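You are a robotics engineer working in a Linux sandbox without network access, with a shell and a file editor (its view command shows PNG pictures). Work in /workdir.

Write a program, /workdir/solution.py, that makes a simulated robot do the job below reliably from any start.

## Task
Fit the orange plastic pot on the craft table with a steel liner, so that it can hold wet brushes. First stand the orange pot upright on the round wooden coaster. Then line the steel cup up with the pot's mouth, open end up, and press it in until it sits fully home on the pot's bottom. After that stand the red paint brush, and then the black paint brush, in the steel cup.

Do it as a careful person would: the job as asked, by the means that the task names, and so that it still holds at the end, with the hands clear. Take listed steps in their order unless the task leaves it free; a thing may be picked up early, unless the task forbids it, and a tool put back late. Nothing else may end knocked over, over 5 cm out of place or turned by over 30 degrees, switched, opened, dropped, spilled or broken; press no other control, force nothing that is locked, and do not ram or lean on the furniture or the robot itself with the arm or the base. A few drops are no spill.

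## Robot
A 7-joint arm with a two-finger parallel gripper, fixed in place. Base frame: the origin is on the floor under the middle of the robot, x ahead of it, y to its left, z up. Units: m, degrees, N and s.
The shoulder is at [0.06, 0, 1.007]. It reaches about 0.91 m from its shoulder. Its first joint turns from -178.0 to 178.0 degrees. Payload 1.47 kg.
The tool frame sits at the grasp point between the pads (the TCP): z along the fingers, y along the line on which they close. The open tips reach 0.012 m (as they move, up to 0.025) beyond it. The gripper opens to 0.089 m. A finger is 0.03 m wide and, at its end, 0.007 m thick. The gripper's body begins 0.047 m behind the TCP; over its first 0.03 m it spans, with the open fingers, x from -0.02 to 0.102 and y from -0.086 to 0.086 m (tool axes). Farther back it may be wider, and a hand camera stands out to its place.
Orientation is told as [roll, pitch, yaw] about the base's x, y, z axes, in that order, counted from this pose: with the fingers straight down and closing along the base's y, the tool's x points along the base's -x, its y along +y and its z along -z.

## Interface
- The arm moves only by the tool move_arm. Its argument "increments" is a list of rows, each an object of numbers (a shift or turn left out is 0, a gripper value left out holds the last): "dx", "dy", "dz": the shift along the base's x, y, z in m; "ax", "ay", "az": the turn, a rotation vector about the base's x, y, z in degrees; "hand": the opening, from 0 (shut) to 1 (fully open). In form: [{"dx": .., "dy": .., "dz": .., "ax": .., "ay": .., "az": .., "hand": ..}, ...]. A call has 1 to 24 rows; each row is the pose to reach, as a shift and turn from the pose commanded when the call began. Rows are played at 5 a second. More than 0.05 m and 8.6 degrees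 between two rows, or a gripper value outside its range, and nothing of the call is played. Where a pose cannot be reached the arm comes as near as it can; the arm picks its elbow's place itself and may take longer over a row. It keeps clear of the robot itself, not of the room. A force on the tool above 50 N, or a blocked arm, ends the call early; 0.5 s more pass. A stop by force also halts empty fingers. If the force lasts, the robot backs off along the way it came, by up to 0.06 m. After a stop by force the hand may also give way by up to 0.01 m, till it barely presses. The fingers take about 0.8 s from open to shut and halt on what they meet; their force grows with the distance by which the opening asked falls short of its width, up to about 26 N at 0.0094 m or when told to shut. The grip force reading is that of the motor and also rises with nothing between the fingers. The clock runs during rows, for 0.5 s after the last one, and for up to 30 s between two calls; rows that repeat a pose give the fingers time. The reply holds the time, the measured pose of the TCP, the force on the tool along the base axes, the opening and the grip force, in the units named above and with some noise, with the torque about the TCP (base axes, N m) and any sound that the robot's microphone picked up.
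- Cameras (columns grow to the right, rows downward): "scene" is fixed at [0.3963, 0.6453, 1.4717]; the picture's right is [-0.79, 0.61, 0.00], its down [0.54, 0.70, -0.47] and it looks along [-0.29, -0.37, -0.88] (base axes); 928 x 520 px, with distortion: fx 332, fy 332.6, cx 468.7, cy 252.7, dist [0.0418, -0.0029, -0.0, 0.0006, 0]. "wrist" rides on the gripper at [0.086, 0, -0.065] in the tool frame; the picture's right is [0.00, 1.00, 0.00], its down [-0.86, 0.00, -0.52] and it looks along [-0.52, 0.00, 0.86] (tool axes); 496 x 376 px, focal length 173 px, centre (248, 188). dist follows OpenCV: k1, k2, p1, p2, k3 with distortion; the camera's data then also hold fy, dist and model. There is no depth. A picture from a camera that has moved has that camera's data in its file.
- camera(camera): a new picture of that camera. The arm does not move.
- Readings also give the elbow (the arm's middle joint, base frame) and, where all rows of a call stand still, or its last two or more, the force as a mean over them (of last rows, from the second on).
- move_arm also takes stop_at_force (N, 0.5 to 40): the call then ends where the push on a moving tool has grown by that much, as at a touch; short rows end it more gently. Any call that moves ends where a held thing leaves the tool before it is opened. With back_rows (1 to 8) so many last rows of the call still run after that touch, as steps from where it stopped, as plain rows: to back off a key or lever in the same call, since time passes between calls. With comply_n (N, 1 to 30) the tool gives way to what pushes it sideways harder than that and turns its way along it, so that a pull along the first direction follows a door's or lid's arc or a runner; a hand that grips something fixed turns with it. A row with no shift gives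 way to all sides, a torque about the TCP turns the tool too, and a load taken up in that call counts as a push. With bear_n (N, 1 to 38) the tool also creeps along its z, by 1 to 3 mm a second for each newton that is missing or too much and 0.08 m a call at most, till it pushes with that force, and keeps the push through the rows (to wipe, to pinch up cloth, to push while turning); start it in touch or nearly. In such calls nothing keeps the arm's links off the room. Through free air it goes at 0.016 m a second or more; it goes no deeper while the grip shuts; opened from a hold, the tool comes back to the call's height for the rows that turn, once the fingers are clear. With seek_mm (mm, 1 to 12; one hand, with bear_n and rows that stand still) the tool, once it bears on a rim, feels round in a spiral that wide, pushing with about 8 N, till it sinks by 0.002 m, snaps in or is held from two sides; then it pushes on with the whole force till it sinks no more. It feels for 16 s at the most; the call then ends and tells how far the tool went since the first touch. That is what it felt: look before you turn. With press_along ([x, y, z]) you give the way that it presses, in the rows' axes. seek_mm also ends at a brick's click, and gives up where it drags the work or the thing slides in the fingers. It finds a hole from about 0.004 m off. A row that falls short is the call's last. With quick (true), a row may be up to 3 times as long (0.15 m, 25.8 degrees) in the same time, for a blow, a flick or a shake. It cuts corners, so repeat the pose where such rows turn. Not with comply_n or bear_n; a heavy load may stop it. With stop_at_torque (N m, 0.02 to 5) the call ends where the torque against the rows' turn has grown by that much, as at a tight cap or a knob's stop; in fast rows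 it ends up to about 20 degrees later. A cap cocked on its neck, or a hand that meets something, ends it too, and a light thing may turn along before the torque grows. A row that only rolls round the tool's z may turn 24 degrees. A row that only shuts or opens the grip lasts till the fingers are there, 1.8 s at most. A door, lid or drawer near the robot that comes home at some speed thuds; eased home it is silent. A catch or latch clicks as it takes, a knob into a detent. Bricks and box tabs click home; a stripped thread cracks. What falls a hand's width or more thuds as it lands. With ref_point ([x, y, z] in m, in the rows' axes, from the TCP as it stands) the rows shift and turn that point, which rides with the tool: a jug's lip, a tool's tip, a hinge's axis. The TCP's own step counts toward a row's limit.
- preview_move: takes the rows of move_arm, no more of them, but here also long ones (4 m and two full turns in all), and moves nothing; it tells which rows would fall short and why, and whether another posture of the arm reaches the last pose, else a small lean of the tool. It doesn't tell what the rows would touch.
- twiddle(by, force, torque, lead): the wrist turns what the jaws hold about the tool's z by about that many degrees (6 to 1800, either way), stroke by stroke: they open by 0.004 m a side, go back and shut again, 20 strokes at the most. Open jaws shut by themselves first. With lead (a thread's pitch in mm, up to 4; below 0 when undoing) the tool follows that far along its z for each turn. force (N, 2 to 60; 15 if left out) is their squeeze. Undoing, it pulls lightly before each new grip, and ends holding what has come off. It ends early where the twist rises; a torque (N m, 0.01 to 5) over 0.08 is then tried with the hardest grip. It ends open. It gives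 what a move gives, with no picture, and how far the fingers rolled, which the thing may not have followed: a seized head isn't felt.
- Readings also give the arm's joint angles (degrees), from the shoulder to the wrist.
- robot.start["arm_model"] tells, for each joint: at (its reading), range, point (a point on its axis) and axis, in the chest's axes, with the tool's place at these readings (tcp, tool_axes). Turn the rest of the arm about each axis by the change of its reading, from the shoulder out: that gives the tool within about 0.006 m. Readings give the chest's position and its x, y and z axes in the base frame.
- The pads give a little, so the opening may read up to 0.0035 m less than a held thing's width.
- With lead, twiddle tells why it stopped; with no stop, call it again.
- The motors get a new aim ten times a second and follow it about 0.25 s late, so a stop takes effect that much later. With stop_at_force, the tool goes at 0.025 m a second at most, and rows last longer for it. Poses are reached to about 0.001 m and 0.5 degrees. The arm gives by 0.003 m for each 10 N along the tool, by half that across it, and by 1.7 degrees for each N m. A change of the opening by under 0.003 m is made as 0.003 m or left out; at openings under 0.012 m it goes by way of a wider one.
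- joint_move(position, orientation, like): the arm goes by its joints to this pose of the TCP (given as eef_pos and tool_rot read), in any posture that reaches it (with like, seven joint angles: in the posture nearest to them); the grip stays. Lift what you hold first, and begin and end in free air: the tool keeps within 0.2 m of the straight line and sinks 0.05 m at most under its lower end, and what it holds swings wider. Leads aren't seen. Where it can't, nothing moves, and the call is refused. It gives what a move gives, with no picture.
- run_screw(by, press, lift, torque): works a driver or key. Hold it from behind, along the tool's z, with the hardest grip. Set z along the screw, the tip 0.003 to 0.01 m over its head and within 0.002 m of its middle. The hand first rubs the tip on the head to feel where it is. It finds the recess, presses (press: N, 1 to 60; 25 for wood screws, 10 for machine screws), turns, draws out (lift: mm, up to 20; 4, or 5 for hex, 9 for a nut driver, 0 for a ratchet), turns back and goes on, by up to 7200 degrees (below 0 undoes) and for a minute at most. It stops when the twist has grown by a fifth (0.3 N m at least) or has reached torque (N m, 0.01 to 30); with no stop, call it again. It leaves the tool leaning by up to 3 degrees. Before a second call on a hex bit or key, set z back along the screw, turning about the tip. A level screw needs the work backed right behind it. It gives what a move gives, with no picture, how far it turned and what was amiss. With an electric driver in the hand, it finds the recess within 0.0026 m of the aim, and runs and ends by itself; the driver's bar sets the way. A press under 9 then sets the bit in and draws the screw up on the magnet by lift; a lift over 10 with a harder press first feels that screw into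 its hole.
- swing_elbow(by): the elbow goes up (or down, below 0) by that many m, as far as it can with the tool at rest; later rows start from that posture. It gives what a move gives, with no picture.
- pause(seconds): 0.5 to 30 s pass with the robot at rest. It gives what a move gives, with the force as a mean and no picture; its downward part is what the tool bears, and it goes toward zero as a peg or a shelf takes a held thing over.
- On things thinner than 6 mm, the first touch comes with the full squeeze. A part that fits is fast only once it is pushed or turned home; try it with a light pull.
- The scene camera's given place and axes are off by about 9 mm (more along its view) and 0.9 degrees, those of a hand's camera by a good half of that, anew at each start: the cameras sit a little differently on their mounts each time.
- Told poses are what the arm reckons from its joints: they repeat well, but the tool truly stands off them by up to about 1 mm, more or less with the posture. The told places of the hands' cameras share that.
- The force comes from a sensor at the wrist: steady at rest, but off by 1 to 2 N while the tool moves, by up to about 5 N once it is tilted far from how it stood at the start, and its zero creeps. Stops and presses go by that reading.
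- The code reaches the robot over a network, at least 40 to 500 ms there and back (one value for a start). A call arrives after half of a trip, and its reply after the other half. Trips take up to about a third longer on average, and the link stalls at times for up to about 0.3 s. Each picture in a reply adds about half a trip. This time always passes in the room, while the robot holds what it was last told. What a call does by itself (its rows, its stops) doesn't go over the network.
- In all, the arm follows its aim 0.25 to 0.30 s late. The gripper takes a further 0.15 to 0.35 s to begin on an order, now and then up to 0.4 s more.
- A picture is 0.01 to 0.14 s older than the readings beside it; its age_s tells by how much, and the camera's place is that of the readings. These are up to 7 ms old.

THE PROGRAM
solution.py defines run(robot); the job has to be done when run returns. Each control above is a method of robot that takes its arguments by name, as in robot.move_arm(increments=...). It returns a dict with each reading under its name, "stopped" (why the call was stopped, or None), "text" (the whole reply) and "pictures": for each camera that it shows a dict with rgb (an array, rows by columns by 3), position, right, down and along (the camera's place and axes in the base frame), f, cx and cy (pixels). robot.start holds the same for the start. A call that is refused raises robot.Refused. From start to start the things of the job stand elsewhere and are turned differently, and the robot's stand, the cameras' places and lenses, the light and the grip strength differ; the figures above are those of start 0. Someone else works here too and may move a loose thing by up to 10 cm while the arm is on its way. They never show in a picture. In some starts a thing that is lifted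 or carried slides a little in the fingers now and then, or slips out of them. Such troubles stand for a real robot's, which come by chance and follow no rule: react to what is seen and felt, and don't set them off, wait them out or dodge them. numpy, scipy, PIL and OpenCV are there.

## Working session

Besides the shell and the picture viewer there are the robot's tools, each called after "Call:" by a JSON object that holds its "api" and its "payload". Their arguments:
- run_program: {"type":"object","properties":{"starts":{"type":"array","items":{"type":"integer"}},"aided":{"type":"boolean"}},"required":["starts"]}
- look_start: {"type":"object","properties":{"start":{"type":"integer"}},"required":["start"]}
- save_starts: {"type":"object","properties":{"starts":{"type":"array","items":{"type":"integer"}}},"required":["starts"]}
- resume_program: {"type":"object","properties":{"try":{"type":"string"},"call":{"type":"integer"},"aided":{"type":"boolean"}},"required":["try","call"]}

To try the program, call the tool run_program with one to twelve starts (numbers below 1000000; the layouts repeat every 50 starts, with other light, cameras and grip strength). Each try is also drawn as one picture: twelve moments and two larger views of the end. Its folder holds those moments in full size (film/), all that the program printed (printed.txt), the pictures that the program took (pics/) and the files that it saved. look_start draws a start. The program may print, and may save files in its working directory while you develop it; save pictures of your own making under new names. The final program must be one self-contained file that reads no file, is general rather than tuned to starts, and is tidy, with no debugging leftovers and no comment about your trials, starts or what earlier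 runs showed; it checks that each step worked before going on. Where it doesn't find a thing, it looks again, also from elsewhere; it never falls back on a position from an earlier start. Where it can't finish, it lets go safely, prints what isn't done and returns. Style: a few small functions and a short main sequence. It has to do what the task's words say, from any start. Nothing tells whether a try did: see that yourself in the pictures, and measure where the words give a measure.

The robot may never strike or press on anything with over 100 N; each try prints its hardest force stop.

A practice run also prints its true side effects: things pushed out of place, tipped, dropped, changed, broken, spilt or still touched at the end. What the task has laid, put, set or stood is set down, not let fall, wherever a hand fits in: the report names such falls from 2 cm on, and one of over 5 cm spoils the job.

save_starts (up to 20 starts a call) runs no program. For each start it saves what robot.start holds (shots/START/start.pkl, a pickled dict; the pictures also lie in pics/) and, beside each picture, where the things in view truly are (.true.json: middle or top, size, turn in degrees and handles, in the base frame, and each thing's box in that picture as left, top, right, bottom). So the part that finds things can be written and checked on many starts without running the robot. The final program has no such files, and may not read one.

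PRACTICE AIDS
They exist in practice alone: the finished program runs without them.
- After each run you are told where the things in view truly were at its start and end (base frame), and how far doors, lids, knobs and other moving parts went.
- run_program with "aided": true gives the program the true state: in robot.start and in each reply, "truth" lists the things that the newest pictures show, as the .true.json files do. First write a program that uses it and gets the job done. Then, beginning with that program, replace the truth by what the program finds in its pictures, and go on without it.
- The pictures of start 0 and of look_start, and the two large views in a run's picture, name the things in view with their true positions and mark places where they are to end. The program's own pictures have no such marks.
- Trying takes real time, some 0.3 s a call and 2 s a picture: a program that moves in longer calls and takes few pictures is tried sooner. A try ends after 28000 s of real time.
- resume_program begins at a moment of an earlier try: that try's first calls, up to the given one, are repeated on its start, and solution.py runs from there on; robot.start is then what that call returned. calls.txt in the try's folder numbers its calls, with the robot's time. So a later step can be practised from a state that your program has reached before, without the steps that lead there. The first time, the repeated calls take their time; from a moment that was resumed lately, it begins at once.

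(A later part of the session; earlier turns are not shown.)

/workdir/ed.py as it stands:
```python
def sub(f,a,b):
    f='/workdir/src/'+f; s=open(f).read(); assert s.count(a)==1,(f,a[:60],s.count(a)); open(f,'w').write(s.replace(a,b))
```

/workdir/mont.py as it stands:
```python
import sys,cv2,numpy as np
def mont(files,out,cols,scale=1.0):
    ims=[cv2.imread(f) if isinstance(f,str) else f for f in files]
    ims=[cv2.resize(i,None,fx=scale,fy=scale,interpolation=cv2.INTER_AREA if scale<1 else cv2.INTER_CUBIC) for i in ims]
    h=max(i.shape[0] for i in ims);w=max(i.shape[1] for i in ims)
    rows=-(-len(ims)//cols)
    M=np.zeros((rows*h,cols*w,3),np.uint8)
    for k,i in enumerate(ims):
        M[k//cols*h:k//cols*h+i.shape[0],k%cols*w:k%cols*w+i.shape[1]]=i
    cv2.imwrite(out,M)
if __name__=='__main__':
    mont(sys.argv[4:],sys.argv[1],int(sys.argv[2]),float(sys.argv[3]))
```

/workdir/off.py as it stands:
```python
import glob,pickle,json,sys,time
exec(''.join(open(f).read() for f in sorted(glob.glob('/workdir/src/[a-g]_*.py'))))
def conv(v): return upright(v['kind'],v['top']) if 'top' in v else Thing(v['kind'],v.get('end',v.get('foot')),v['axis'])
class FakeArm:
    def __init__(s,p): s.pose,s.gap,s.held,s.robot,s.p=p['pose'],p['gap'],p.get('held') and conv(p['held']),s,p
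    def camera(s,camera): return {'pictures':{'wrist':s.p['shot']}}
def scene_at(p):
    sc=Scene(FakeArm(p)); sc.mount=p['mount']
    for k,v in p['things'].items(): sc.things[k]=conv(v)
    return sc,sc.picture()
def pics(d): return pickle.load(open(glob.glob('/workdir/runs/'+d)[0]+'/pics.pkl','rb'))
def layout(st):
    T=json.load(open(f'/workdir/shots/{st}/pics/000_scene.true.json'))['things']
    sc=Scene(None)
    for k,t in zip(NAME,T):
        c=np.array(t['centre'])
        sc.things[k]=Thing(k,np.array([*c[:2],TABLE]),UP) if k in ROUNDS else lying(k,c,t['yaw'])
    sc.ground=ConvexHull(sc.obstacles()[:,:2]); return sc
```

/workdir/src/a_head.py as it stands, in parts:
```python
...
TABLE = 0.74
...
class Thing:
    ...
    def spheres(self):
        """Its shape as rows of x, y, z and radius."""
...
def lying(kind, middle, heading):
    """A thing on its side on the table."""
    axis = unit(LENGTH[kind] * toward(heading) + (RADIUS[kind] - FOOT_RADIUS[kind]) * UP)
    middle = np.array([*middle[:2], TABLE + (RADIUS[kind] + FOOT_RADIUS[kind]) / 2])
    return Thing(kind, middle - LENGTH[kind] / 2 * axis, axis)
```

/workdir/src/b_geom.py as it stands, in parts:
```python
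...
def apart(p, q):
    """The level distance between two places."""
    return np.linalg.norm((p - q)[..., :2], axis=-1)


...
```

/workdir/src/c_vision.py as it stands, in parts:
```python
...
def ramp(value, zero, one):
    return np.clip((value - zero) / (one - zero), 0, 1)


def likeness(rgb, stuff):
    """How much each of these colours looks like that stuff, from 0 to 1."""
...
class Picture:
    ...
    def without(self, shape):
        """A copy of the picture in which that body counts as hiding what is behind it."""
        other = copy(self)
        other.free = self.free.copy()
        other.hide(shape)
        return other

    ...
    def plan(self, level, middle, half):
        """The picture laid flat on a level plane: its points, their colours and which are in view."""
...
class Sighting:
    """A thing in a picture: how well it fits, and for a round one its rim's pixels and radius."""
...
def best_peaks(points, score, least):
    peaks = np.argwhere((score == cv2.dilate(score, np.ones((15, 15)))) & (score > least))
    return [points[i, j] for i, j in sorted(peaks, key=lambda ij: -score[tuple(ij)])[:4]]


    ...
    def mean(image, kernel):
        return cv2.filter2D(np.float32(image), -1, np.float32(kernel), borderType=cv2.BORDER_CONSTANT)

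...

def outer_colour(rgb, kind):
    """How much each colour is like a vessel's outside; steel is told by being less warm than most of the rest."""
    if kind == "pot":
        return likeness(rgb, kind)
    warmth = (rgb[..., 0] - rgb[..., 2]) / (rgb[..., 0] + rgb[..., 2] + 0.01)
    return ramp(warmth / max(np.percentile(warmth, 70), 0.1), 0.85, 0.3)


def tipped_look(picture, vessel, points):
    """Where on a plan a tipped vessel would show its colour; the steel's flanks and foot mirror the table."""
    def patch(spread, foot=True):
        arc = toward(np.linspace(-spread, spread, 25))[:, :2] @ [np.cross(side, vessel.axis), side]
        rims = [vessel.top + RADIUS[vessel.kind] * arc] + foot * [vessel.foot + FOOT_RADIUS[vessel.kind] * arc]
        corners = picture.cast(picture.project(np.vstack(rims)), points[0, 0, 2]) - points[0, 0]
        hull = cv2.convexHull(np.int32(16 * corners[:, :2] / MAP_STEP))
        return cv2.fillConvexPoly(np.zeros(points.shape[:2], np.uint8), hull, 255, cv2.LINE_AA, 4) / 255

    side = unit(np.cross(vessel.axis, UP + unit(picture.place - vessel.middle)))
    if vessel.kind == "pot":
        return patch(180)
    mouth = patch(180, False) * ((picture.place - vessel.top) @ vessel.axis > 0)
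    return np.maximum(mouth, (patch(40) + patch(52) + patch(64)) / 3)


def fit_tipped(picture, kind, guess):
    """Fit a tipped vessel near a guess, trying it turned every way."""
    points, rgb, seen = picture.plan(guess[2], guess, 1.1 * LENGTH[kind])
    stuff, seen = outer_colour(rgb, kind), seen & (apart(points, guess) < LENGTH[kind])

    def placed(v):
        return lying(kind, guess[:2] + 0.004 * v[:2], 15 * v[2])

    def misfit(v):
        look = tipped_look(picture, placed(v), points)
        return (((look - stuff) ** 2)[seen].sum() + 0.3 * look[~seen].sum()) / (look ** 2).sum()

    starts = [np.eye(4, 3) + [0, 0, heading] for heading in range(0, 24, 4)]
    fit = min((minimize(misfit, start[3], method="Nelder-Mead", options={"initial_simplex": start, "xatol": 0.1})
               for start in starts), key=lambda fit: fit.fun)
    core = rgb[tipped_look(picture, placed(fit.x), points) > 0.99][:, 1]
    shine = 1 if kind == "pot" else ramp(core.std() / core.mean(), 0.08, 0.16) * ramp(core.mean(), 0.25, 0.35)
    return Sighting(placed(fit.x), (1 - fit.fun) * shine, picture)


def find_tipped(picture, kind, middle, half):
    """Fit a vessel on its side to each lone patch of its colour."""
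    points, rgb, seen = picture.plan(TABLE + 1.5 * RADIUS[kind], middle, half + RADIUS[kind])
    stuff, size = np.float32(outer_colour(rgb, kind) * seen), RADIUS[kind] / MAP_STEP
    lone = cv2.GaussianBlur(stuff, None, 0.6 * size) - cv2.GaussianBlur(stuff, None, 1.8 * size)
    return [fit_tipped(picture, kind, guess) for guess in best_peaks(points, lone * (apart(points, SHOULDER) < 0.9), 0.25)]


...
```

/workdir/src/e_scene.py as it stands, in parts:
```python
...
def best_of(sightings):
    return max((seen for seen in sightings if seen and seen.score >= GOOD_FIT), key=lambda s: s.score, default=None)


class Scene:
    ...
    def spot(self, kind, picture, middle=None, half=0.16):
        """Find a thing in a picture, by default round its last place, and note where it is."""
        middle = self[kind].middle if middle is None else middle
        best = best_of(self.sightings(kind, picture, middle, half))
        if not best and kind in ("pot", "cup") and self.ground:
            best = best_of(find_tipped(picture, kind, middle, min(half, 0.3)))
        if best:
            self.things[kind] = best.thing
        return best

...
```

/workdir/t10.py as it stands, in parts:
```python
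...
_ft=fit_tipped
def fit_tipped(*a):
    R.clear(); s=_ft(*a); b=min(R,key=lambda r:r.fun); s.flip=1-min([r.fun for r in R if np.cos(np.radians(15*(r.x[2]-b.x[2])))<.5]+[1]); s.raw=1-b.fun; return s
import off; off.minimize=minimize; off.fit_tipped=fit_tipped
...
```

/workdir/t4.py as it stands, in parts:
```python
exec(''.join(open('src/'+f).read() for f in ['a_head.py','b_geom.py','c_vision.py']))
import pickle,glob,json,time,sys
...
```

```bash
cd /workdir; cat > crop.py <<'E'
from off import *
from mont import mont
ims=[]
for d,i,k in [('015_start6',13,'cup'),('015_start6',18,'cup'),('015_start6',19,'cup'),('014_start3',13,'cup'),('014_start3',14,'cup'),('016_start16',-5,'cup'),('016_start16',-3,'cup'),('016_start10',-6,'pot'),('016_start10',-2,'pot'),('015_start6',14,None),('014_start3',19,0)]:
    p=pics(d)[i]; sc,pic=scene_at(p); 
    if k: c=np.array([t for t in p['truth'] if t['name']==dict(cup='steel cup',pot='pencil cup')[k]][0]['centre'])
    else: c=np.array([.87,.37,.77]) if k is None else np.array([-.01,.4,.77]); k='cup'
    s=min(find_tipped(pic,k,pic.place,.3),key=lambda s:apart(s.thing.middle,c))
    pts,rgb,seen=pic.plan(TABLE+.05,c,.1); st=outer_colour(rgb,k); lk=tipped_look(pic,s.thing,pts)
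    im=np.vstack([rgb[...,::-1],np.dstack([st]*3),np.dstack([lk]*3)]); ims.append(cv2.resize(np.uint8(im*255),None,fx=2,fy=2))
mont(ims,'/tmp/a.png',6,1.0)
E
python3 crop.py
```

```text
(no output)
```

View /tmp/a.png

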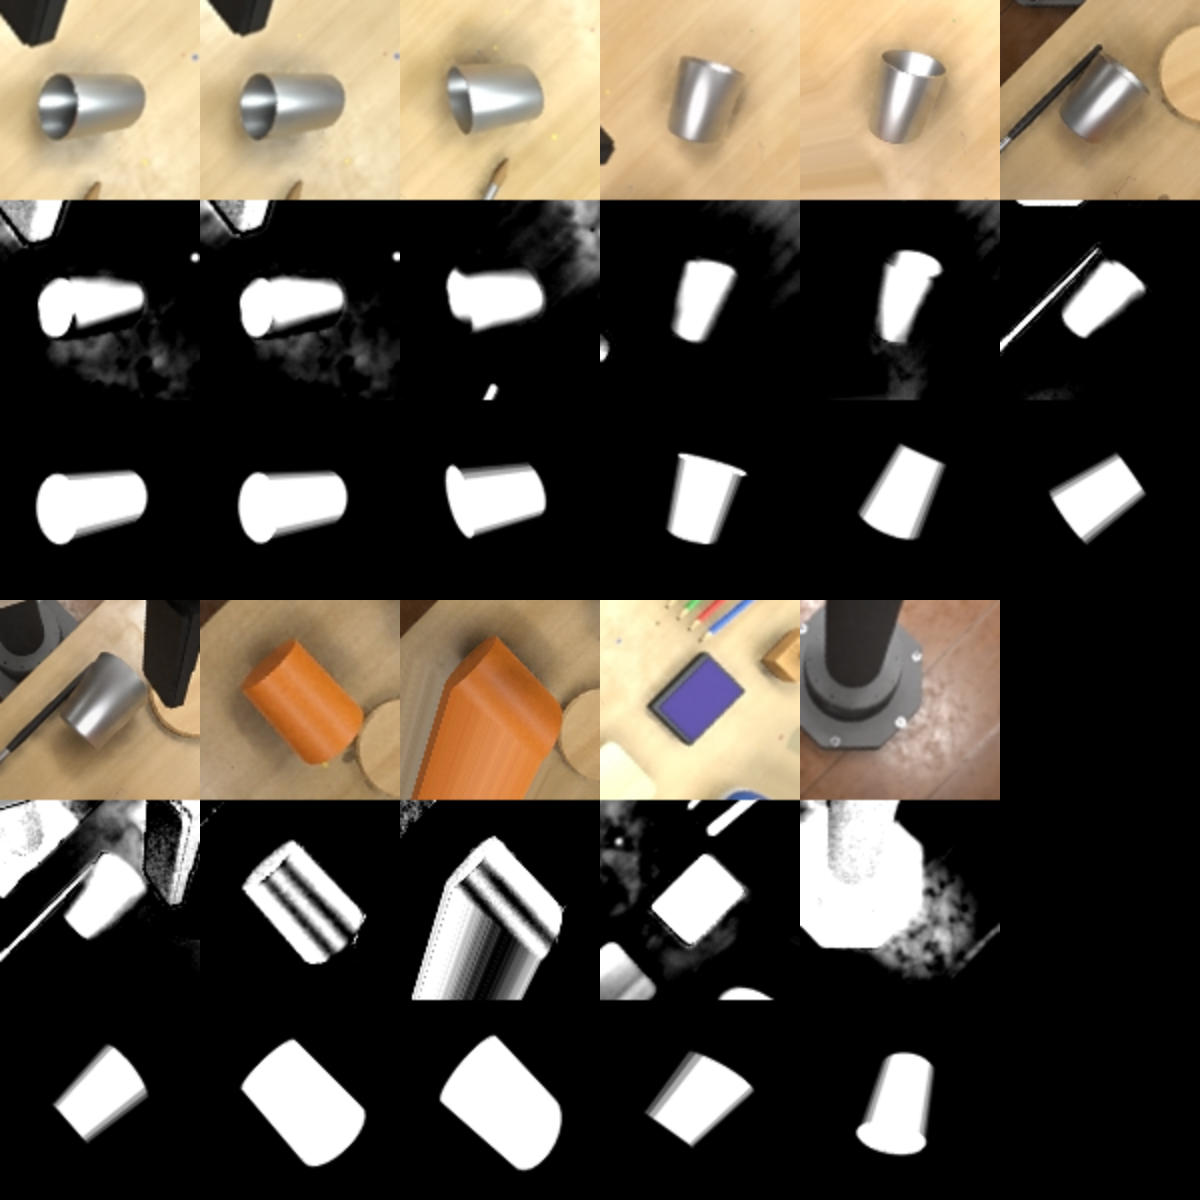

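```bash
cd /workdir; python3 - <<'E'
from ed import sub
s=open('src/c_vision.py').read()
a=s.index('def outer_colour'); b=s.index('def tipped_look')
s=s[:a]+'''def outer_colour(rgb, kind):
    """How much each colour is like a vessel's outside, where most of them are the table's."""
    red, green, blue = np.moveaxis(rgb + 0.01, -1, 0)
    if kind == "pot":
        redness = (red - green) / (red + green)
        return ramp(redness - np.percentile(redness, 30), 0.07, 0.15)
    warmth = (red - blue) / (red + blue)
    return ramp(warmth / max(np.percentile(warmth, 70), 0.1), 0.85, 0.3) * ramp(warmth, -0.22, -0.14)


'''+s[b:]
open('src/c_vision.py','w').write(s)
sub('c_vision.py','(patch(40) + patch(52) + patch(64)) / 3','(patch(32) + patch(42) + patch(52)) / 3')
sub('c_vision.py','/ (look ** 2).sum()','/ ((look ** 2).sum() + 1)')
E
python3 t10.py
```

```text
014_start3
   12 off 29 h 0.40 ['0.93 0.93(flip 0.72) err 2.1 h-72 ax-18'] false 0.02 [0.31 0.39] 0.8s
   13 off 13 h 0.35 ['0.91 0.91(flip 0.89) err 2.0 h-71 ax13'] false 0.00 [0.64 0.67] 0.8s
   14 off 22 h 0.35 ['0.86 0.86(flip 0.85) err 10.4 h113 ax-16'] false 0.30 [0.5  0.21] 0.8s
   15 off  6 h 0.35 [] false 0.68 [0.44 0.79] 0.8s
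   16 off 20 h 0.39 ['0.73 0.73(flip 0.68) err 2.0 h-71 ax11'] false 0.00 [0.61 0.69] 0.8s
   17 off 48 h 0.39 [] false 0.18 [0.32 0.39] 0.8s
   18 off 48 h 0.39 [] false 0.18 [ 0.57 -0.17] 0.8s
   19 off 64 h 0.39 [] false 0.70 [-0.01  0.4 ] 0.8s
015_start6
   13 off 33 h 0.39 ['0.83 0.83(flip 0.78) err 1.0 h177 ax37'] false 0.00 [0.55 0.67] 0.8s
   14 off 30 h 0.39 ['0.83 0.83(flip 0.76) err 2.2 h169 ax-20'] false 0.02 [0.44 0.19] 0.8s
   15 off 39 h 0.39 [] false 0.00 [0.37 0.13] 0.8s
   16 off 17 h 0.39 ['0.96 0.96(flip 0.82) err 2.5 h175 ax-9'] false 0.14 [0.36 0.23] 0.8s
   17 off 21 h 0.39 ['0.87 0.87(flip 0.77) err 1.1 h175 ax-6'] false 0.00 [0.59 0.64] 0.8s
   18 off 31 h 0.39 ['0.87 0.87(flip 0.80) err 1.6 h172 ax35'] false 0.00 [0.55 0.67] 0.8s
   19 off 27 h 0.39 ['0.92 0.92(flip 0.89) err 1.6 h172 ax23'] false 0.31 [0.37 0.23] 0.8s
016_start0
   -6 off  8 h 0.40 ['0.93 0.93(flip 0.86) err 2.8 h-171 ax-3'] false 0.00 [0.16 0.46] 0.8s
   -5 off 20 h 0.40 ['0.90 0.90(flip 0.79) err 3.3 h-171 ax-13'] false 0.00 [0.38 0.82] 0.8s
   -4 off  6 h 0.40 ['0.90 0.90(flip 0.89) err 1.4 h12 ax-0'] false 0.04 [0.16 0.44] 0.8s
   -3 off 20 h 0.28 ['0.97 0.97(flip 0.87) err 2.8 h-171 ax-12'] false 0.00 [0.29 0.89] 0.8s
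   -2 off 29 h 0.25 ['0.76 0.76(flip 0.73) err 2.7 h-173 ax-23'] false 0.00 [0.39 0.8 ] 0.6s
   -1 off 27 h 0.30 ['0.82 0.82(flip 0.73) err 1.4 h-171 ax-19'] false 0.18 [0.52 0.69] 0.8s
016_start1
   -6 off 12 h 0.41 ['0.95 0.95(flip 0.83) err 0.9 h-62 ax-4'] false -0.00 [0.33 0.25] 0.9s
   -5 off 11 h 0.41 ['0.92 0.92(flip 0.91) err 1.0 h-60 ax9'] false 0.44 [0.59 0.1 ] 0.8s
   -4 off 24 h 0.41 ['0.95 0.95(flip 0.75) err 0.9 h-65 ax-14'] false 0.03 [0.3  0.22] 0.9s
   -3 off 15 h 0.29 ['0.87 0.87(flip 0.77) err 1.6 h-64 ax-9'] false 0.00 [0.59 0.64] 0.4s
   -2 off  8 h 0.26 ['0.93 0.93(flip 0.87) err 0.4 h-63 ax6'] false 0.59 [0.59 0.17] 0.5s
   -1 off 11 h 0.31 ['0.84 0.84(flip 0.75) err 2.2 h-64 ax-3'] false 0.00 [0.59 0.64] 0.6s
016_start2
   -6 off 26 h 0.40 ['0.75 0.75(flip 0.65) err 1.9 h33 ax-14'] false 0.00 [0.55 0.68] 0.8s
   -5 off 33 h 0.40 ['0.92 0.92(flip 0.87) err 4.6 h23 ax-5'] false 0.00 [0.53 0.7 ] 0.8s
   -4 off 30 h 0.40 ['0.89 0.89(flip 0.77) err 0.5 h28 ax-23'] false 0.02 [0.34 0.86] 0.9s
   -3 off 28 h 0.28 ['0.67 0.67(flip 0.58) err 1.2 h32 ax-13'] false 0.66 [0.26 0.86] 0.8s
   -2 off 41 h 0.25 [] false 0.56 [0.31 0.37] 0.4s
   -1 off 23 h 0.30 ['0.61 0.61(flip 0.55) err 1.4 h38 ax-5'] false 0.00 [0.52 0.7 ] 0.9s
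016_start4
   -6 off 18 h 0.41 ['0.98 0.98(flip 0.85) err 2.1 h67 ax-12'] false 0.27 [0.44 0.22] 0.8s
   -5 off 25 h 0.41 ['0.96 0.96(flip 0.79) err 1.5 h67 ax-19'] false 0.26 [0.49 0.15] 0.8s
   -4 off 25 h 0.40 ['0.95 0.95(flip 0.80) err 2.2 h69 ax-10'] false 0.27 [0.38 0.26] 0.7s
   -3 off 15 h 0.29 ['0.98 0.98(flip 0.87) err 2.0 h68 ax-10'] false 0.26 [0.54 0.62] 0.7s
   -2 off 30 h 0.26 ['0.80 0.80(flip 0.77) err 3.1 h66 ax-24'] false 0.13 [0.37 0.24] 0.4s
   -1 off 13 h 0.30 ['0.98 0.98(flip 0.89) err 1.1 h69 ax-6'] false 0.36 [0.37 0.25] 0.8s
016_start10
   -6 off 20 h 0.40 ['0.98 0.98(flip 0.97) err 1.2 h47 ax-18'] false 0.81 [0.07 0.32] 0.3s
   -5 off 25 h 0.40 ['0.98 0.98(flip 0.97) err 0.5 h46 ax-16'] false 0.94 [ 0.42 -0.13] 0.3s
   -4 off 29 h 0.40 ['0.92 0.92(flip 0.92) err 0.6 h47 ax-25'] false 0.69 [-0.04  0.25] 0.2s
   -3 off 19 h 0.28 ['0.98 0.98(flip 0.97) err 0.6 h47 ax-17'] false 1.00 [-0.19  0.76] 0.2s
   -2 off 30 h 0.25 ['0.93 0.93(flip 0.92) err 3.0 h-134 ax24'] false 0.66 [0.21 0.41] 0.2s
   -1 off  9 h 0.30 ['0.98 0.98(flip 0.96) err 0.6 h48 ax-6'] false 0.70 [-0.04  0.5 ] 0.3s
016_start13
   -6 off 24 h 0.40 ['0.97 0.97(flip 0.83) err 2.8 h-28 ax-10'] false 0.00 [0.59 0.63] 0.7s
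   -5 off 29 h 0.40 ['0.98 0.98(flip 0.87) err 1.6 h-26 ax-1'] false -0.00 [0.38 0.12] 0.5s
   -4 off 30 h 0.40 ['0.89 0.89(flip 0.79) err 3.6 h-27 ax-22'] false 0.52 [0.57 0.14] 0.8s
   -3 off 24 h 0.28 ['0.98 0.98(flip 0.84) err 2.3 h-26 ax-11'] false 0.61 [0.61 0.16] 0.7s
   -2 off 36 h 0.25 ['0.81 0.81(flip 0.80) err 5.2 h-29 ax-2'] false 0.50 [0.48 0.16] 0.5s
   -1 off 14 h 0.30 ['0.98 0.98(flip 0.90) err 1.5 h-28 ax-1'] false 0.00 [0.6  0.63] 0.5s
016_start16
   -6 off  7 h 0.41 ['0.91 0.91(flip 0.79) err 1.7 h-46 ax-2'] false 0.00 [0.5  0.66] 0.8s
   -5 off  8 h 0.41 ['0.82 0.82(flip 0.81) err 2.8 h-47 ax12'] false -0.00 [0.51 0.65] 0.8s
   -4 off 19 h 0.40 ['0.87 0.87(flip 0.71) err 0.8 h-51 ax-11'] false 0.08 [0.11 0.22] 0.8s
   -3 off 19 h 0.29 ['0.71 0.71(flip 0.65) err 2.8 h-50 ax-11'] false 0.06 [0.29 0.78] 0.8s
   -2 off 12 h 0.25 ['0.77 0.77(flip 0.75) err 2.2 h-46 ax8'] false 0.12 [0.23 0.38] 0.6s
   -1 off 23 h 0.31 ['0.81 0.81(flip 0.75) err 3.5 h-48 ax-7'] false 0.23 [0.46 0.66] 0.8s
016_start19
   -6 off 14 h 0.40 ['0.98 0.98(flip 0.85) err 3.8 h-23 ax-6'] false 0.00 [0.58 0.57] 0.8s
   -5 off 15 h 0.40 ['0.96 0.96(flip 0.90) err 2.2 h-20 ax6'] false 0.00 [0.15 0.1 ] 0.8s
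   -4 off 26 h 0.40 ['0.96 0.96(flip 0.76) err 3.0 h-22 ax-19'] false 0.12 [0.13 0.12] 0.8s
   -3 off 14 h 0.28 ['0.97 0.97(flip 0.84) err 2.9 h-23 ax-9'] false 0.00 [0.26 0.3 ] 0.6s
   -2 off 15 h 0.25 ['0.94 0.94(flip 0.87) err 1.1 h-24 ax4'] false 0.28 [0.57 0.51] 0.5s
   -1 off  8 h 0.30 ['0.96 0.96(flip 0.89) err 3.2 h-21 ax1'] false 0.38 [0.31 0.27] 0.7s
```

```bash
cd /workdir; python3 - <<'E'
from ed import sub
sub('c_vision.py','''        look = tipped_look(picture, placed(v), points)
        return (((look - stuff) ** 2)[seen].sum() + 0.3 * look[~seen].sum()) / ((look ** 2).sum() + 1)
''','''        look = tipped_look(picture, placed(v), points)
        return (((look - stuff) ** 2)[seen].sum() + 0.3 * look[~seen].sum() + 1) / ((look ** 2).sum() + 1)

    def doubt(fit):     # a steel mouth that faces the camera never fits as well as a foot does
        return fit.fun - 0.03 * (kind == "cup" and shows_mouth(picture, placed(fit.x)))
''')
sub('c_vision.py','''               for start in starts), key=lambda fit: fit.fun)
    core = rgb[tipped_look(picture, placed(fit.x), points) > 0.99][:, 1]
    shine = 1 if kind == "pot" else ramp(core.std() / core.mean(), 0.08, 0.16) * ramp(core.mean(), 0.25, 0.35)
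    return Sighting(placed(fit.x), (1 - fit.fun) * shine, picture)
''','''               for start in starts), key=doubt)
    look = tipped_look(picture, placed(fit.x), points)
    core, around = rgb[(look > 0.99) & seen], rgb[(look == 0) & seen]
    if min(len(core), len(around)) < 200:
        return None
    on_table = ramp(np.mean(likeness(around, "coaster") > 0.8), 0.2, 0.5)
    shine = 1 if kind == "pot" else ramp(core[:, 1].std() / core[:, 1].mean(), 0.08, 0.16)
    return Sighting(placed(fit.x), (1 - fit.fun) * on_table * shine, picture)
''')
sub('c_vision.py','''    mouth = patch(180, False) * ((picture.place - vessel.top) @ vessel.axis > 0)
    return np.maximum(mouth, (patch(32) + patch(42) + patch(52)) / 3)
''','''    return np.maximum(patch(180, False) * shows_mouth(picture, vessel), (patch(32) + patch(42) + patch(52)) / 3)
''')
sub('c_vision.py','''def tipped_look(''','''def shows_mouth(picture, vessel):
    return (picture.place - vessel.top) @ vessel.axis > 0


def tipped_look(''')
sub('e_scene.py','''            best = best_of(find_tipped(picture, kind, middle, min(half, 0.3)))
''','''            for other in ("pot", "black"):
                if other != kind:
                    picture = picture.without(self[other].spheres())
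            best = best_of(find_tipped(picture, kind, middle, min(half, 0.3)))
''')
s=open('t10.py').read()
s=s.replace("s=_ft(*a); b=","s=_ft(*a) or Sighting(lying('cup',np.zeros(3),0),0,None); b=").replace("        F=list","        for o in ('pot','black'):\n            if o!=k: pic=pic.without(sc[o].spheres())\n        F=list")
open('t10.py','w').write(s)
E
python3 t10.py | awk '{printf "%s\n",$0}' | cut -c1-110
```

```text
014_start3
   12 off 29 h 0.40 ['0.93 0.93(flip 0.72) err 2.1 h-72 ax-18'] false 0.01 [0.31 0.39] 0.7s
   13 off 13 h 0.35 ['0.91 0.91(flip 0.89) err 2.0 h-71 ax13'] false 0.00 [0.64 0.67] 0.8s
   14 off 22 h 0.35 ['0.85 0.86(flip 0.85) err 1.2 h-74 ax25'] false 0.21 [0.5  0.21] 0.8s
   15 off  6 h 0.35 [] false 0.51 [0.45 0.28] 0.8s
   16 off 20 h 0.39 ['0.73 0.73(flip 0.68) err 2.0 h-71 ax11'] false 0.00 [0.61 0.69] 0.8s
   17 off 48 h 0.39 [] false 0.13 [0.32 0.39] 0.8s
   18 off 48 h 0.39 [] false -0.00 [0.44 0.01] 0.7s
   19 off 64 h 0.39 [] false -0.00 [-0.09  0.36] 0.8s
015_start6
   13 off 33 h 0.39 ['0.83 0.83(flip 0.78) err 1.0 h177 ax37'] false -0.00 [0.13 0.37] 0.8s
   14 off 30 h 0.39 ['0.83 0.83(flip 0.76) err 2.2 h169 ax-20'] false 0.02 [0.44 0.19] 0.8s
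   15 off 39 h 0.39 [] false 0.14 [0.56 0.  ] 0.8s
   16 off 17 h 0.39 ['0.96 0.96(flip 0.82) err 2.5 h174 ax-9'] false 0.23 [0.36 0.23] 0.8s
   17 off 21 h 0.39 ['0.87 0.87(flip 0.77) err 1.1 h175 ax-6'] false -0.00 [0.34 0.24] 0.8s
   18 off 31 h 0.39 ['0.86 0.86(flip 0.80) err 1.6 h172 ax35'] false -0.00 [0.14 0.37] 0.8s
   19 off 27 h 0.39 ['0.92 0.92(flip 0.89) err 1.6 h172 ax23'] false 0.31 [0.37 0.23] 0.8s
016_start0
   -6 off  8 h 0.40 ['0.93 0.93(flip 0.87) err 2.1 h-170 ax-3'] false 0.01 [0.16 0.46] 0.8s
   -5 off 20 h 0.40 ['0.89 0.89(flip 0.81) err 3.1 h-172 ax-13'] false 0.00 [0.38 0.82] 0.8s
   -4 off  6 h 0.40 ['0.92 0.92(flip 0.92) err 2.1 h-168 ax11'] false 0.00 [0.35 0.81] 0.8s
   -3 off 20 h 0.28 ['0.91 0.91(flip 0.83) err 2.6 h-171 ax-12'] false 0.00 [0.29 0.89] 0.8s
   -2 off 29 h 0.25 ['0.73 0.76(flip 0.73) err 24.9 h-24 ax32'] false 0.00 [0.39 0.8 ] 0.6s
   -1 off 27 h 0.30 [] false 0.09 [0.54 0.67] 0.6s
016_start1
   -6 off 12 h 0.41 ['0.95 0.95(flip 0.83) err 0.9 h-62 ax-4'] false -0.00 [0.33 0.25] 0.8s
   -5 off 11 h 0.41 ['0.92 0.92(flip 0.90) err 1.0 h-61 ax9'] false 0.40 [0.59 0.1 ] 0.8s
   -4 off 24 h 0.41 ['0.95 0.95(flip 0.75) err 0.9 h-65 ax-14'] false 0.00 [0.58 0.66] 0.9s
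   -3 off 15 h 0.29 ['0.87 0.87(flip 0.77) err 1.6 h-64 ax-9'] false 0.00 [0.59 0.64] 0.4s
   -2 off  8 h 0.26 ['0.93 0.93(flip 0.87) err 0.4 h-63 ax6'] false 0.75 [0.43 0.2 ] 0.5s
   -1 off 11 h 0.31 ['0.84 0.84(flip 0.75) err 2.2 h-64 ax-3'] false 0.58 [0.45 0.23] 0.6s
016_start2
   -6 off 26 h 0.40 ['0.77 0.77(flip 0.68) err 1.7 h33 ax-14'] false 0.00 [0.55 0.68] 0.8s
   -5 off 33 h 0.40 ['0.93 0.93(flip 0.87) err 4.4 h23 ax-5'] false 0.00 [0.53 0.7 ] 0.8s
   -4 off 30 h 0.40 ['0.89 0.89(flip 0.77) err 0.7 h29 ax-23'] false 0.00 [0.33 0.86] 0.8s
   -3 off 28 h 0.28 ['0.69 0.69(flip 0.60) err 1.1 h30 ax-13'] false 0.45 [0.25 0.86] 0.8s
   -2 off 41 h 0.25 [] false 0.75 [0.31 0.37] 0.4s
   -1 off 23 h 0.30 ['0.63 0.63(flip 0.55) err 0.4 h33 ax-4'] false 0.00 [0.52 0.7 ] 0.9s
016_start4
   -6 off 18 h 0.41 ['0.98 0.98(flip 0.85) err 2.1 h67 ax-12'] false 0.11 [0.45 0.21] 0.8s
   -5 off 25 h 0.41 ['0.96 0.96(flip 0.79) err 1.5 h67 ax-19'] false 0.10 [0.49 0.15] 0.8s
   -4 off 25 h 0.40 ['0.94 0.94(flip 0.80) err 2.2 h69 ax-10'] false 0.09 [0.38 0.26] 0.7s
   -3 off 15 h 0.29 ['0.98 0.98(flip 0.87) err 2.0 h68 ax-10'] false 0.41 [0.34 0.3 ] 0.7s
   -2 off 30 h 0.26 ['0.80 0.80(flip 0.77) err 3.1 h66 ax-24'] false 0.22 [0.37 0.24] 0.4s
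   -1 off 13 h 0.30 ['0.98 0.98(flip 0.89) err 1.1 h69 ax-6'] false 0.79 [0.37 0.25] 0.8s
016_start10
   -6 off 20 h 0.40 ['0.98 0.98(flip 0.97) err 1.2 h47 ax-18'] false 0.00 [0. 0.] 0.3s
   -5 off 25 h 0.40 ['0.98 0.98(flip 0.97) err 0.5 h46 ax-16'] false 0.00 [0. 0.] 0.3s
   -4 off 29 h 0.40 ['0.92 0.92(flip 0.92) err 0.6 h47 ax-25'] false 0.04 [0.1  0.51] 0.2s
   -3 off 19 h 0.28 ['0.98 0.98(flip 0.97) err 0.6 h47 ax-17'] false 0.39 [0.16 0.45] 0.2s
   -2 off 30 h 0.25 ['0.93 0.93(flip 0.92) err 3.1 h-134 ax24'] false 0.65 [0.21 0.41] 0.2s
   -1 off  9 h 0.30 ['0.98 0.98(flip 0.96) err 0.6 h48 ax-6'] false 0.01 [0.17 0.44] 0.3s
016_start13
   -6 off 24 h 0.40 ['0.97 0.97(flip 0.83) err 2.8 h-28 ax-10'] false 0.15 [0.61 0.11] 0.8s
   -5 off 29 h 0.40 ['0.98 0.98(flip 0.87) err 1.6 h-26 ax-1'] false 0.03 [0.59 0.06] 0.5s
   -4 off 30 h 0.40 ['0.89 0.89(flip 0.79) err 3.6 h-27 ax-22'] false 0.49 [0.57 0.13] 0.8s
   -3 off 24 h 0.28 ['0.98 0.98(flip 0.84) err 2.3 h-26 ax-11'] false 0.75 [0.46 0.22] 0.7s
   -2 off 36 h 0.25 ['0.81 0.81(flip 0.80) err 5.3 h-29 ax-2'] false 0.78 [0.48 0.16] 0.5s
   -1 off 14 h 0.30 ['0.98 0.98(flip 0.90) err 1.5 h-28 ax-1'] false 0.00 [0.6  0.63] 0.5s
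016_start16
   -6 off  7 h 0.41 [] false 0.00 [0.5  0.66] 0.8s
   -5 off  8 h 0.41 ['0.90 0.90(flip 0.90) err 3.4 h-47 ax12'] false 0.00 [0.15 0.19] 0.9s
   -4 off 19 h 0.40 ['0.94 0.94(flip 0.77) err 0.8 h-51 ax-11'] false 0.00 [0.21 0.89] 0.8s
   -3 off 19 h 0.29 ['0.85 0.85(flip 0.80) err 2.7 h-46 ax-10'] false 0.76 [0.17 0.44] 0.7s
   -2 off 12 h 0.25 ['0.81 0.81(flip 0.79) err 4.3 h144 ax1'] false 0.76 [0.23 0.38] 0.6s
   -1 off 23 h 0.31 ['0.78 0.78(flip 0.72) err 3.2 h-48 ax-7'] false 0.24 [0.46 0.66] 0.8s
016_start19
   -6 off 14 h 0.40 ['0.98 0.98(flip 0.85) err 3.8 h-23 ax-6'] false 0.00 [0.57 0.57] 0.8s
   -5 off 15 h 0.40 ['0.96 0.96(flip 0.90) err 2.2 h-20 ax6'] false 0.00 [0.15 0.1 ] 0.8s
   -4 off 26 h 0.40 ['0.96 0.96(flip 0.76) err 3.0 h-22 ax-19'] false 0.00 [0.13 0.12] 0.8s
   -3 off 14 h 0.28 ['0.97 0.97(flip 0.83) err 3.0 h-23 ax-9'] false 0.11 [0.26 0.3 ] 0.6s
   -2 off 15 h 0.25 ['0.94 0.94(flip 0.87) err 1.1 h-24 ax4'] false 0.04 [0.29 0.24] 0.5s
   -1 off  8 h 0.30 ['0.96 0.96(flip 0.89) err 3.2 h-21 ax1'] false 0.64 [0.34 0.24] 0.7s
```

```bash
cd /workdir; python3 - <<'E'
from ed import sub
sub('c_vision.py','''    shine = 1 if kind == "pot" else ramp(core[:, 1].std() / core[:, 1].mean(), 0.08, 0.16)
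    return Sighting(placed(fit.x), (1 - fit.fun) * on_table * shine, picture)
''','''    bright = ramp(core[:, 0].mean() / np.median(around[:, 0]), 0.45, 0.6)
    streaked = 1 if kind == "pot" else ramp(core[:, 1].std() / core[:, 1].mean(), 0.08, 0.16)
    return Sighting(placed(fit.x), (1 - fit.fun) * on_table * bright * streaked, picture)
''')
sub('c_vision.py','-score[tuple(ij)])[:4]]','-score[tuple(ij)])[:6]]')
sub('e_scene.py','''            for other in ("pot", "black"):
                if other != kind:
                    picture = picture.without(self[other].spheres())
''','')
s=open('t10.py').read()
s=s.replace("        for o in ('pot','black'):\n            if o!=k: pic=pic.without(sc[o].spheres())\n","")
open('t10.py','w').write(s)
E
python3 t10.py | awk '{printf "%s\n",$0}' | cut -c1-110 | sed -e 's/off //; s/ \[.*\] [0-9.]*s$//' | awk '/^0/{print;next}{print}' > /tmp/o.txt; python3 t10.py | grep -E "^0|false 0\.[4-9]|\[\]|'0\.[0-6]" | cut -c1-110
```

```text
014_start3
   17 off 48 h 0.39 [] false 0.13 [0.32 0.39] 1.0s
   18 off 48 h 0.39 [] false -0.00 [0.44 0.01] 0.7s
   19 off 64 h 0.39 [] false -0.00 [-0.09  0.36] 1.2s
015_start6
   15 off 39 h 0.39 [] false 0.14 [0.56 0.  ] 0.9s
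   19 off 27 h 0.39 ['0.92 0.92(flip 0.89) err 1.6 h172 ax23'] false 0.63 [0.26 0.14] 1.1s
016_start0
016_start1
   -5 off 11 h 0.41 ['0.92 0.92(flip 0.90) err 1.0 h-61 ax9'] false 0.40 [0.59 0.1 ] 0.7s
   -1 off 11 h 0.31 ['0.84 0.84(flip 0.75) err 2.2 h-64 ax-3'] false 0.58 [0.45 0.23] 0.5s
016_start2
   -3 off 28 h 0.28 ['0.67 0.67(flip 0.58) err 1.2 h32 ax-13'] false 0.52 [0.26 0.86] 0.9s
   -2 off 41 h 0.25 [] false 0.51 [0.31 0.37] 0.4s
   -1 off 23 h 0.30 ['0.61 0.61(flip 0.54) err 1.4 h38 ax-5'] false 0.00 [0.52 0.7 ] 0.8s
016_start4
   -1 off 13 h 0.30 ['0.98 0.98(flip 0.89) err 1.1 h69 ax-6'] false 0.46 [0.37 0.25] 0.9s
016_start10
   -2 off 30 h 0.25 ['0.93 0.93(flip 0.92) err 3.1 h-134 ax24'] false 0.65 [0.21 0.41] 0.1s
016_start13
   -4 off 30 h 0.40 ['0.89 0.89(flip 0.79) err 3.6 h-27 ax-22'] false 0.49 [0.57 0.13] 0.7s
   -2 off 36 h 0.25 ['0.81 0.81(flip 0.80) err 5.3 h-29 ax-2'] false 0.78 [0.48 0.16] 0.5s
016_start16
016_start19
   -1 off  8 h 0.30 ['0.96 0.96(flip 0.89) err 3.2 h-21 ax1'] false 0.64 [0.34 0.24] 0.7s
```

```bash
cd /workdir && ls && ls src dev && cat build.sh && wc -l src/*.py && cat src/a_*.py src/b_*.py
```

```text
build.sh
crop.py
dev
ed.py
lg.sh
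m1.png
m2.png
mont.py
off.py
pics
pv.py
runs
shots
solution.py
src
src_v1
start0
t1.py
t10.py
t2.py
t3.py
t4.py
t5.py
t6.py
t7.py
t8.py
t9.py
util.py
dev:
base.py
e1.py
e2.py
e3.py
e4.py
e5.py
log.py
tip.py
tip0.py

src:
a_head.py
b_geom.py
c_vision.py
d_arm.py
e_scene.py
f_plan.py
g_steps.py
#!/bin/sh
cd /workdir
cat src/[a-g]_*.py > solution.py
[ "$1" = final ] || cat dev/log.py >> solution.py
python3 -c "import ast;ast.parse(open('solution.py').read())" && wc -l solution.py
   83 src/a_head.py
  168 src/b_geom.py
  319 src/c_vision.py
  137 src/d_arm.py
  156 src/e_scene.py
  134 src/f_plan.py
  206 src/g_steps.py
 1203 total
"""Stand the orange pot on the coaster, line it with the steel cup, and stand both brushes in it."""
from collections import Counter
from copy import copy
from dataclasses import dataclass
from itertools import product

import cv2
import numpy as np
from scipy.ndimage import maximum_filter1d
from scipy.optimize import least_squares, minimize
from scipy.spatial import ConvexHull
from scipy.spatial.distance import cdist
from scipy.spatial.transform import Rotation

# ---------------------------------------------------------------- dimensions (m, degrees, N)

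UP = np.array([0.0, 0.0, 1.0])
TABLE = 0.74
SHOULDER = np.array([0.06, 0.0, 1.007])
ARM_SPAN = 0.640                          # shoulder to wrist, a little short of straight
WRIST_BACK, WRIST_SIDE = 0.2467, 0.076    # the wrist's place, from the TCP
LENS = np.array([0.086, 0.0, -0.065])     # the hand camera, in the tool frame
FULL_GAP = 0.089

NAME = {"pot": "orange pot", "coaster": "coaster", "cup": "steel cup", "red": "red brush", "black": "black brush"}
ROUNDS, BRUSHES = ("pot", "cup", "coaster"), ("red", "black")
BRUSH_RADIUS, HANDLE_LENGTH = 0.0053, 0.145
LENGTH = {"pot": 0.095, "cup": 0.075, "coaster": 0.012, "red": 0.2, "black": 0.2}
RADIUS = {"pot": 0.040, "cup": 0.035, "coaster": 0.053, "red": BRUSH_RADIUS, "black": BRUSH_RADIUS}
FOOT_RADIUS = {**RADIUS, "pot": 0.0365, "cup": 0.028, "coaster": 0.055}
POT_FLOOR, POT_MOUTH = 0.004, 0.0375      # thickness of the bottom, inner radius of the rim
CUP_SINK = LENGTH["pot"] - POT_FLOOR - LENGTH["cup"]   # the liner's rim under the pot's
CUP_FLOOR = 0.006                         # the liner's floor over the pot's foot


class Trouble(Exception):
    """A step went wrong; the message says how."""


@dataclass
class Thing:
    """A thing of the job: the middle of its foot (a brush's is the handle's end) and the way to its top."""
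    kind: str
    foot: np.ndarray
    axis: np.ndarray

    def at(self, along):
        return self.foot + np.multiply.outer(along, self.axis)

    @property
    def top(self):
        return self.at(LENGTH[self.kind])

    @property
    def middle(self):
        return self.at(LENGTH[self.kind] / 2)

    @property
    def stands(self):
        return self.axis[2] > 0.7

    def spheres(self):
        """Its shape as rows of x, y, z and radius."""
        length = LENGTH[self.kind]
        if self.kind in BRUSHES:
            return spheres(self.at(np.linspace(0.004, length, 25)), BRUSH_RADIUS)
        count, around = 2 if self.kind == "coaster" else 5, ring(0, 1, 20) @ frame_on(self.axis).T
        radii = np.linspace(FOOT_RADIUS[self.kind], RADIUS[self.kind], count) - 0.002
        return spheres(np.vstack([self.at(along) + r * around
                                  for along, r in zip(np.linspace(0.002, length - 0.002, count), radii)]), 0.002)


def upright(kind, top):
    return Thing(kind, top - LENGTH[kind] * UP, UP)


def lying(kind, middle, heading):
    """A thing on its side on the table."""
    axis = unit(LENGTH[kind] * toward(heading) + (RADIUS[kind] - FOOT_RADIUS[kind]) * UP)
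    middle = np.array([*middle[:2], TABLE + (RADIUS[kind] + FOOT_RADIUS[kind]) / 2])
    return Thing(kind, middle - LENGTH[kind] / 2 * axis, axis)


# ---------------------------------------------------------------- geometry

def unit(v):
    return v / np.linalg.norm(v, axis=-1, keepdims=True)


def turn(axis, degrees):
    return Rotation.from_rotvec(np.radians(degrees) * np.asarray(axis, float)).as_matrix()


def toward(degrees):
    """Level unit vectors with these compass angles."""
    a = np.radians(degrees)
    return np.stack([np.cos(a), np.sin(a), np.zeros_like(a)], -1)


def compass(v):
    return np.degrees(np.arctan2(v[1], v[0]))


def bearing(p):
    return compass(p - SHOULDER)


def apart(p, q):
    """The level distance between two places."""
    return np.linalg.norm((p - q)[..., :2], axis=-1)


def frame_on(axis):
    """Axes whose third is this one."""
    first = unit(np.cross(np.eye(3)[np.abs(axis).argmin()], axis))
    return np.column_stack([first, np.cross(axis, first), axis])


def ring(centre, radius, count):
    return centre + radius * toward(np.arange(count) * 360 / count)


def spheres(points, radius):
    return np.column_stack([points, np.full(len(points), radius)])


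def hand_axes(heading, tilt, spin=0.0):
    """Tool axes with the fingers tilted from straight down toward heading, the camera on that side."""
    return turn(UP, heading) @ turn([0, 1, 0], -tilt) @ turn(UP, spin) @ np.diag([1.0, -1.0, -1.0])


def wrist_angles(p, axes):
    """The hand's tilt (two parts) and spin as the arm feels them, from where it points to p."""
    local = turn(UP, -bearing(p)) @ axes
    pivot = np.cross(-UP, local[:, 2])
    tilt = pivot / (np.linalg.norm(pivot) + 1e-12) * np.degrees(np.arccos(np.clip(-local[2, 2], -1, 1)))
    return np.array([tilt[0], tilt[1], compass(turn(tilt, -1) @ local[:, 0])])


def stretch(p, axes):
    """How far from the shoulder the wrist has to be for this pose."""
    hub = p - WRIST_BACK * axes[:, 2] - SHOULDER
    along = hub @ axes[:, 2]
    return np.hypot(along, np.linalg.norm(hub - along * axes[:, 2]) - WRIST_SIDE)


def in_reach(p, axes):
    return stretch(p, axes) <= ARM_SPAN


def tilt_of(axes):
    return np.degrees(np.arccos(np.clip(-axes[2, 2], -1, 1)))


def strain(p, axes):
    """How awkward a pose is for the arm; infinite where it cannot be taken."""
    sideways, forward, spin = wrist_angles(p, axes)
    if not in_reach(p, axes) or abs(spin) > 150:
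        return np.inf
    return 0.3 * abs(sideways) + 0.5 * max(forward, 0) + 0.08 * abs(spin) + 400 * max(stretch(p, axes) - 0.62, 0)


def raised(pose, height):
    return pose[0] + height * UP, pose[1]


def backed(pose, distance):
    return pose[0] - distance * pose[1][:, 2], pose[1]


def drawn_in(p, axes):
    """The pose nearest to this one, on the way to the shoulder's post, that is in reach."""
    inward = -toward(bearing(p))
    for _ in range(100):
        if in_reach(p, axes):
            break
        p = p + 0.003 * inward
    return p, axes


def tip_reach(gap):
    """How far beyond the TCP the fingertips are: they swing forward as they shut."""
    return np.sqrt(0.055 ** 2 - (gap / 2 - 0.009) ** 2) - 0.030


def tip_height(p, axes, gap):
    """The height of the fingers' lowest corner over the table."""
    corners = [[x, side * (gap / 2 + thick), tip_reach(gap) - back] for x, side, (thick, back)
               in product((-0.0155, 0.0155), (-1, 1), ((0.007, 0), (0.012, 0.008)))]
    return p[2] + (corners @ axes[2]).min() - TABLE


def finger_spheres(gap):
    tip = tip_reach(gap)
    return np.array([[x, side * (gap / 2 + 0.005), tip - back, 0.007]
                     for x, side, back in product((-0.009, 0.009), (-1, 1), (0.007, 0.02, 0.033))])


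def body_spheres(gap):
    knuckles = [[0, side * (gap / 2 + out), back, 0.019] for side in (-1, 1)
                for out, back in ((0.016, tip_reach(gap) - 0.055), (0.026, -0.062))]
    palm = [[0, -0.03, -0.08, 0.034], [0, 0.03, -0.08, 0.034], [0, -0.015, -0.125, 0.045],
            [0, 0.015, -0.125, 0.045], [-0.04, 0, -0.105, 0.03]]
    camera = [[0.088, 0, -0.07, 0.026], [0.06, 0, -0.097, 0.017]]
    return np.array(knuckles + palm + camera + [[0, 0, -WRIST_BACK, WRIST_SIDE + 0.05]])


def to_base(shape, p, axes):
    return np.column_stack([shape[:, :3] @ axes.T + p, shape[:, 3]])


def to_tool(shape, p, axes):
    return np.column_stack([(shape[:, :3] - p) @ axes, shape[:, 3]])


def room_between(shape, obstacles):
    """The least gap between two sets of spheres."""
    return (cdist(shape[:, :3], obstacles[:, :3]) - shape[:, 3:] - obstacles[:, 3]).min(initial=1.0)


def table_room(shape):
    return (shape[:, 2] - shape[:, 3]).min() - TABLE


def hand_room(poses, gap, obstacles):
    """The least gap of the hand to the obstacles, and of its body to flat things on the table."""
    body = np.vstack([to_base(body_spheres(gap), *pose) for pose in poses])
    fingers = np.vstack([to_base(finger_spheres(gap), *pose) for pose in poses])
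    return min(room_between(np.vstack([body, fingers]), obstacles), table_room(body) - 0.012)


def straight(start, goal, step, turn_step=7.0):
    """Poses along the straight way from start to goal."""
    shift = goal[0] - start[0]
    rotvec = Rotation.from_matrix(goal[1] @ start[1].T).as_rotvec(degrees=True)
    count = int(np.ceil(max(np.linalg.norm(shift) / step, np.linalg.norm(rotvec) / turn_step, 1)))
    return [(start[0] + k * shift, turn(rotvec, k) @ start[1]) for k in np.arange(1, count + 1) / count]


def sweep(start, goal, step):
    """Poses from start to goal that swing round the robot and never wind the wrist up."""
    first, last = (np.array([bearing(p), apart(p, SHOULDER), p[2] - SHOULDER[2], *wrist_angles(p, axes)])
                   for p, axes in (start, goal))
    change = last - first
    way = np.hypot(np.radians(change[0]) * max(first[1], last[1]), change[1])
    count = int(max(way / step, (abs(change[0]) + np.linalg.norm(change[3:])) / 7)) + 1
    return [(SHOULDER + radius * toward(side) + height * UP,
             turn(UP, side) @ turn([sideways, forward, 0], 1) @ hand_axes(0, 0, spin))
            for side, radius, height, sideways, forward, spin in np.linspace(first, last, count + 1)]
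```

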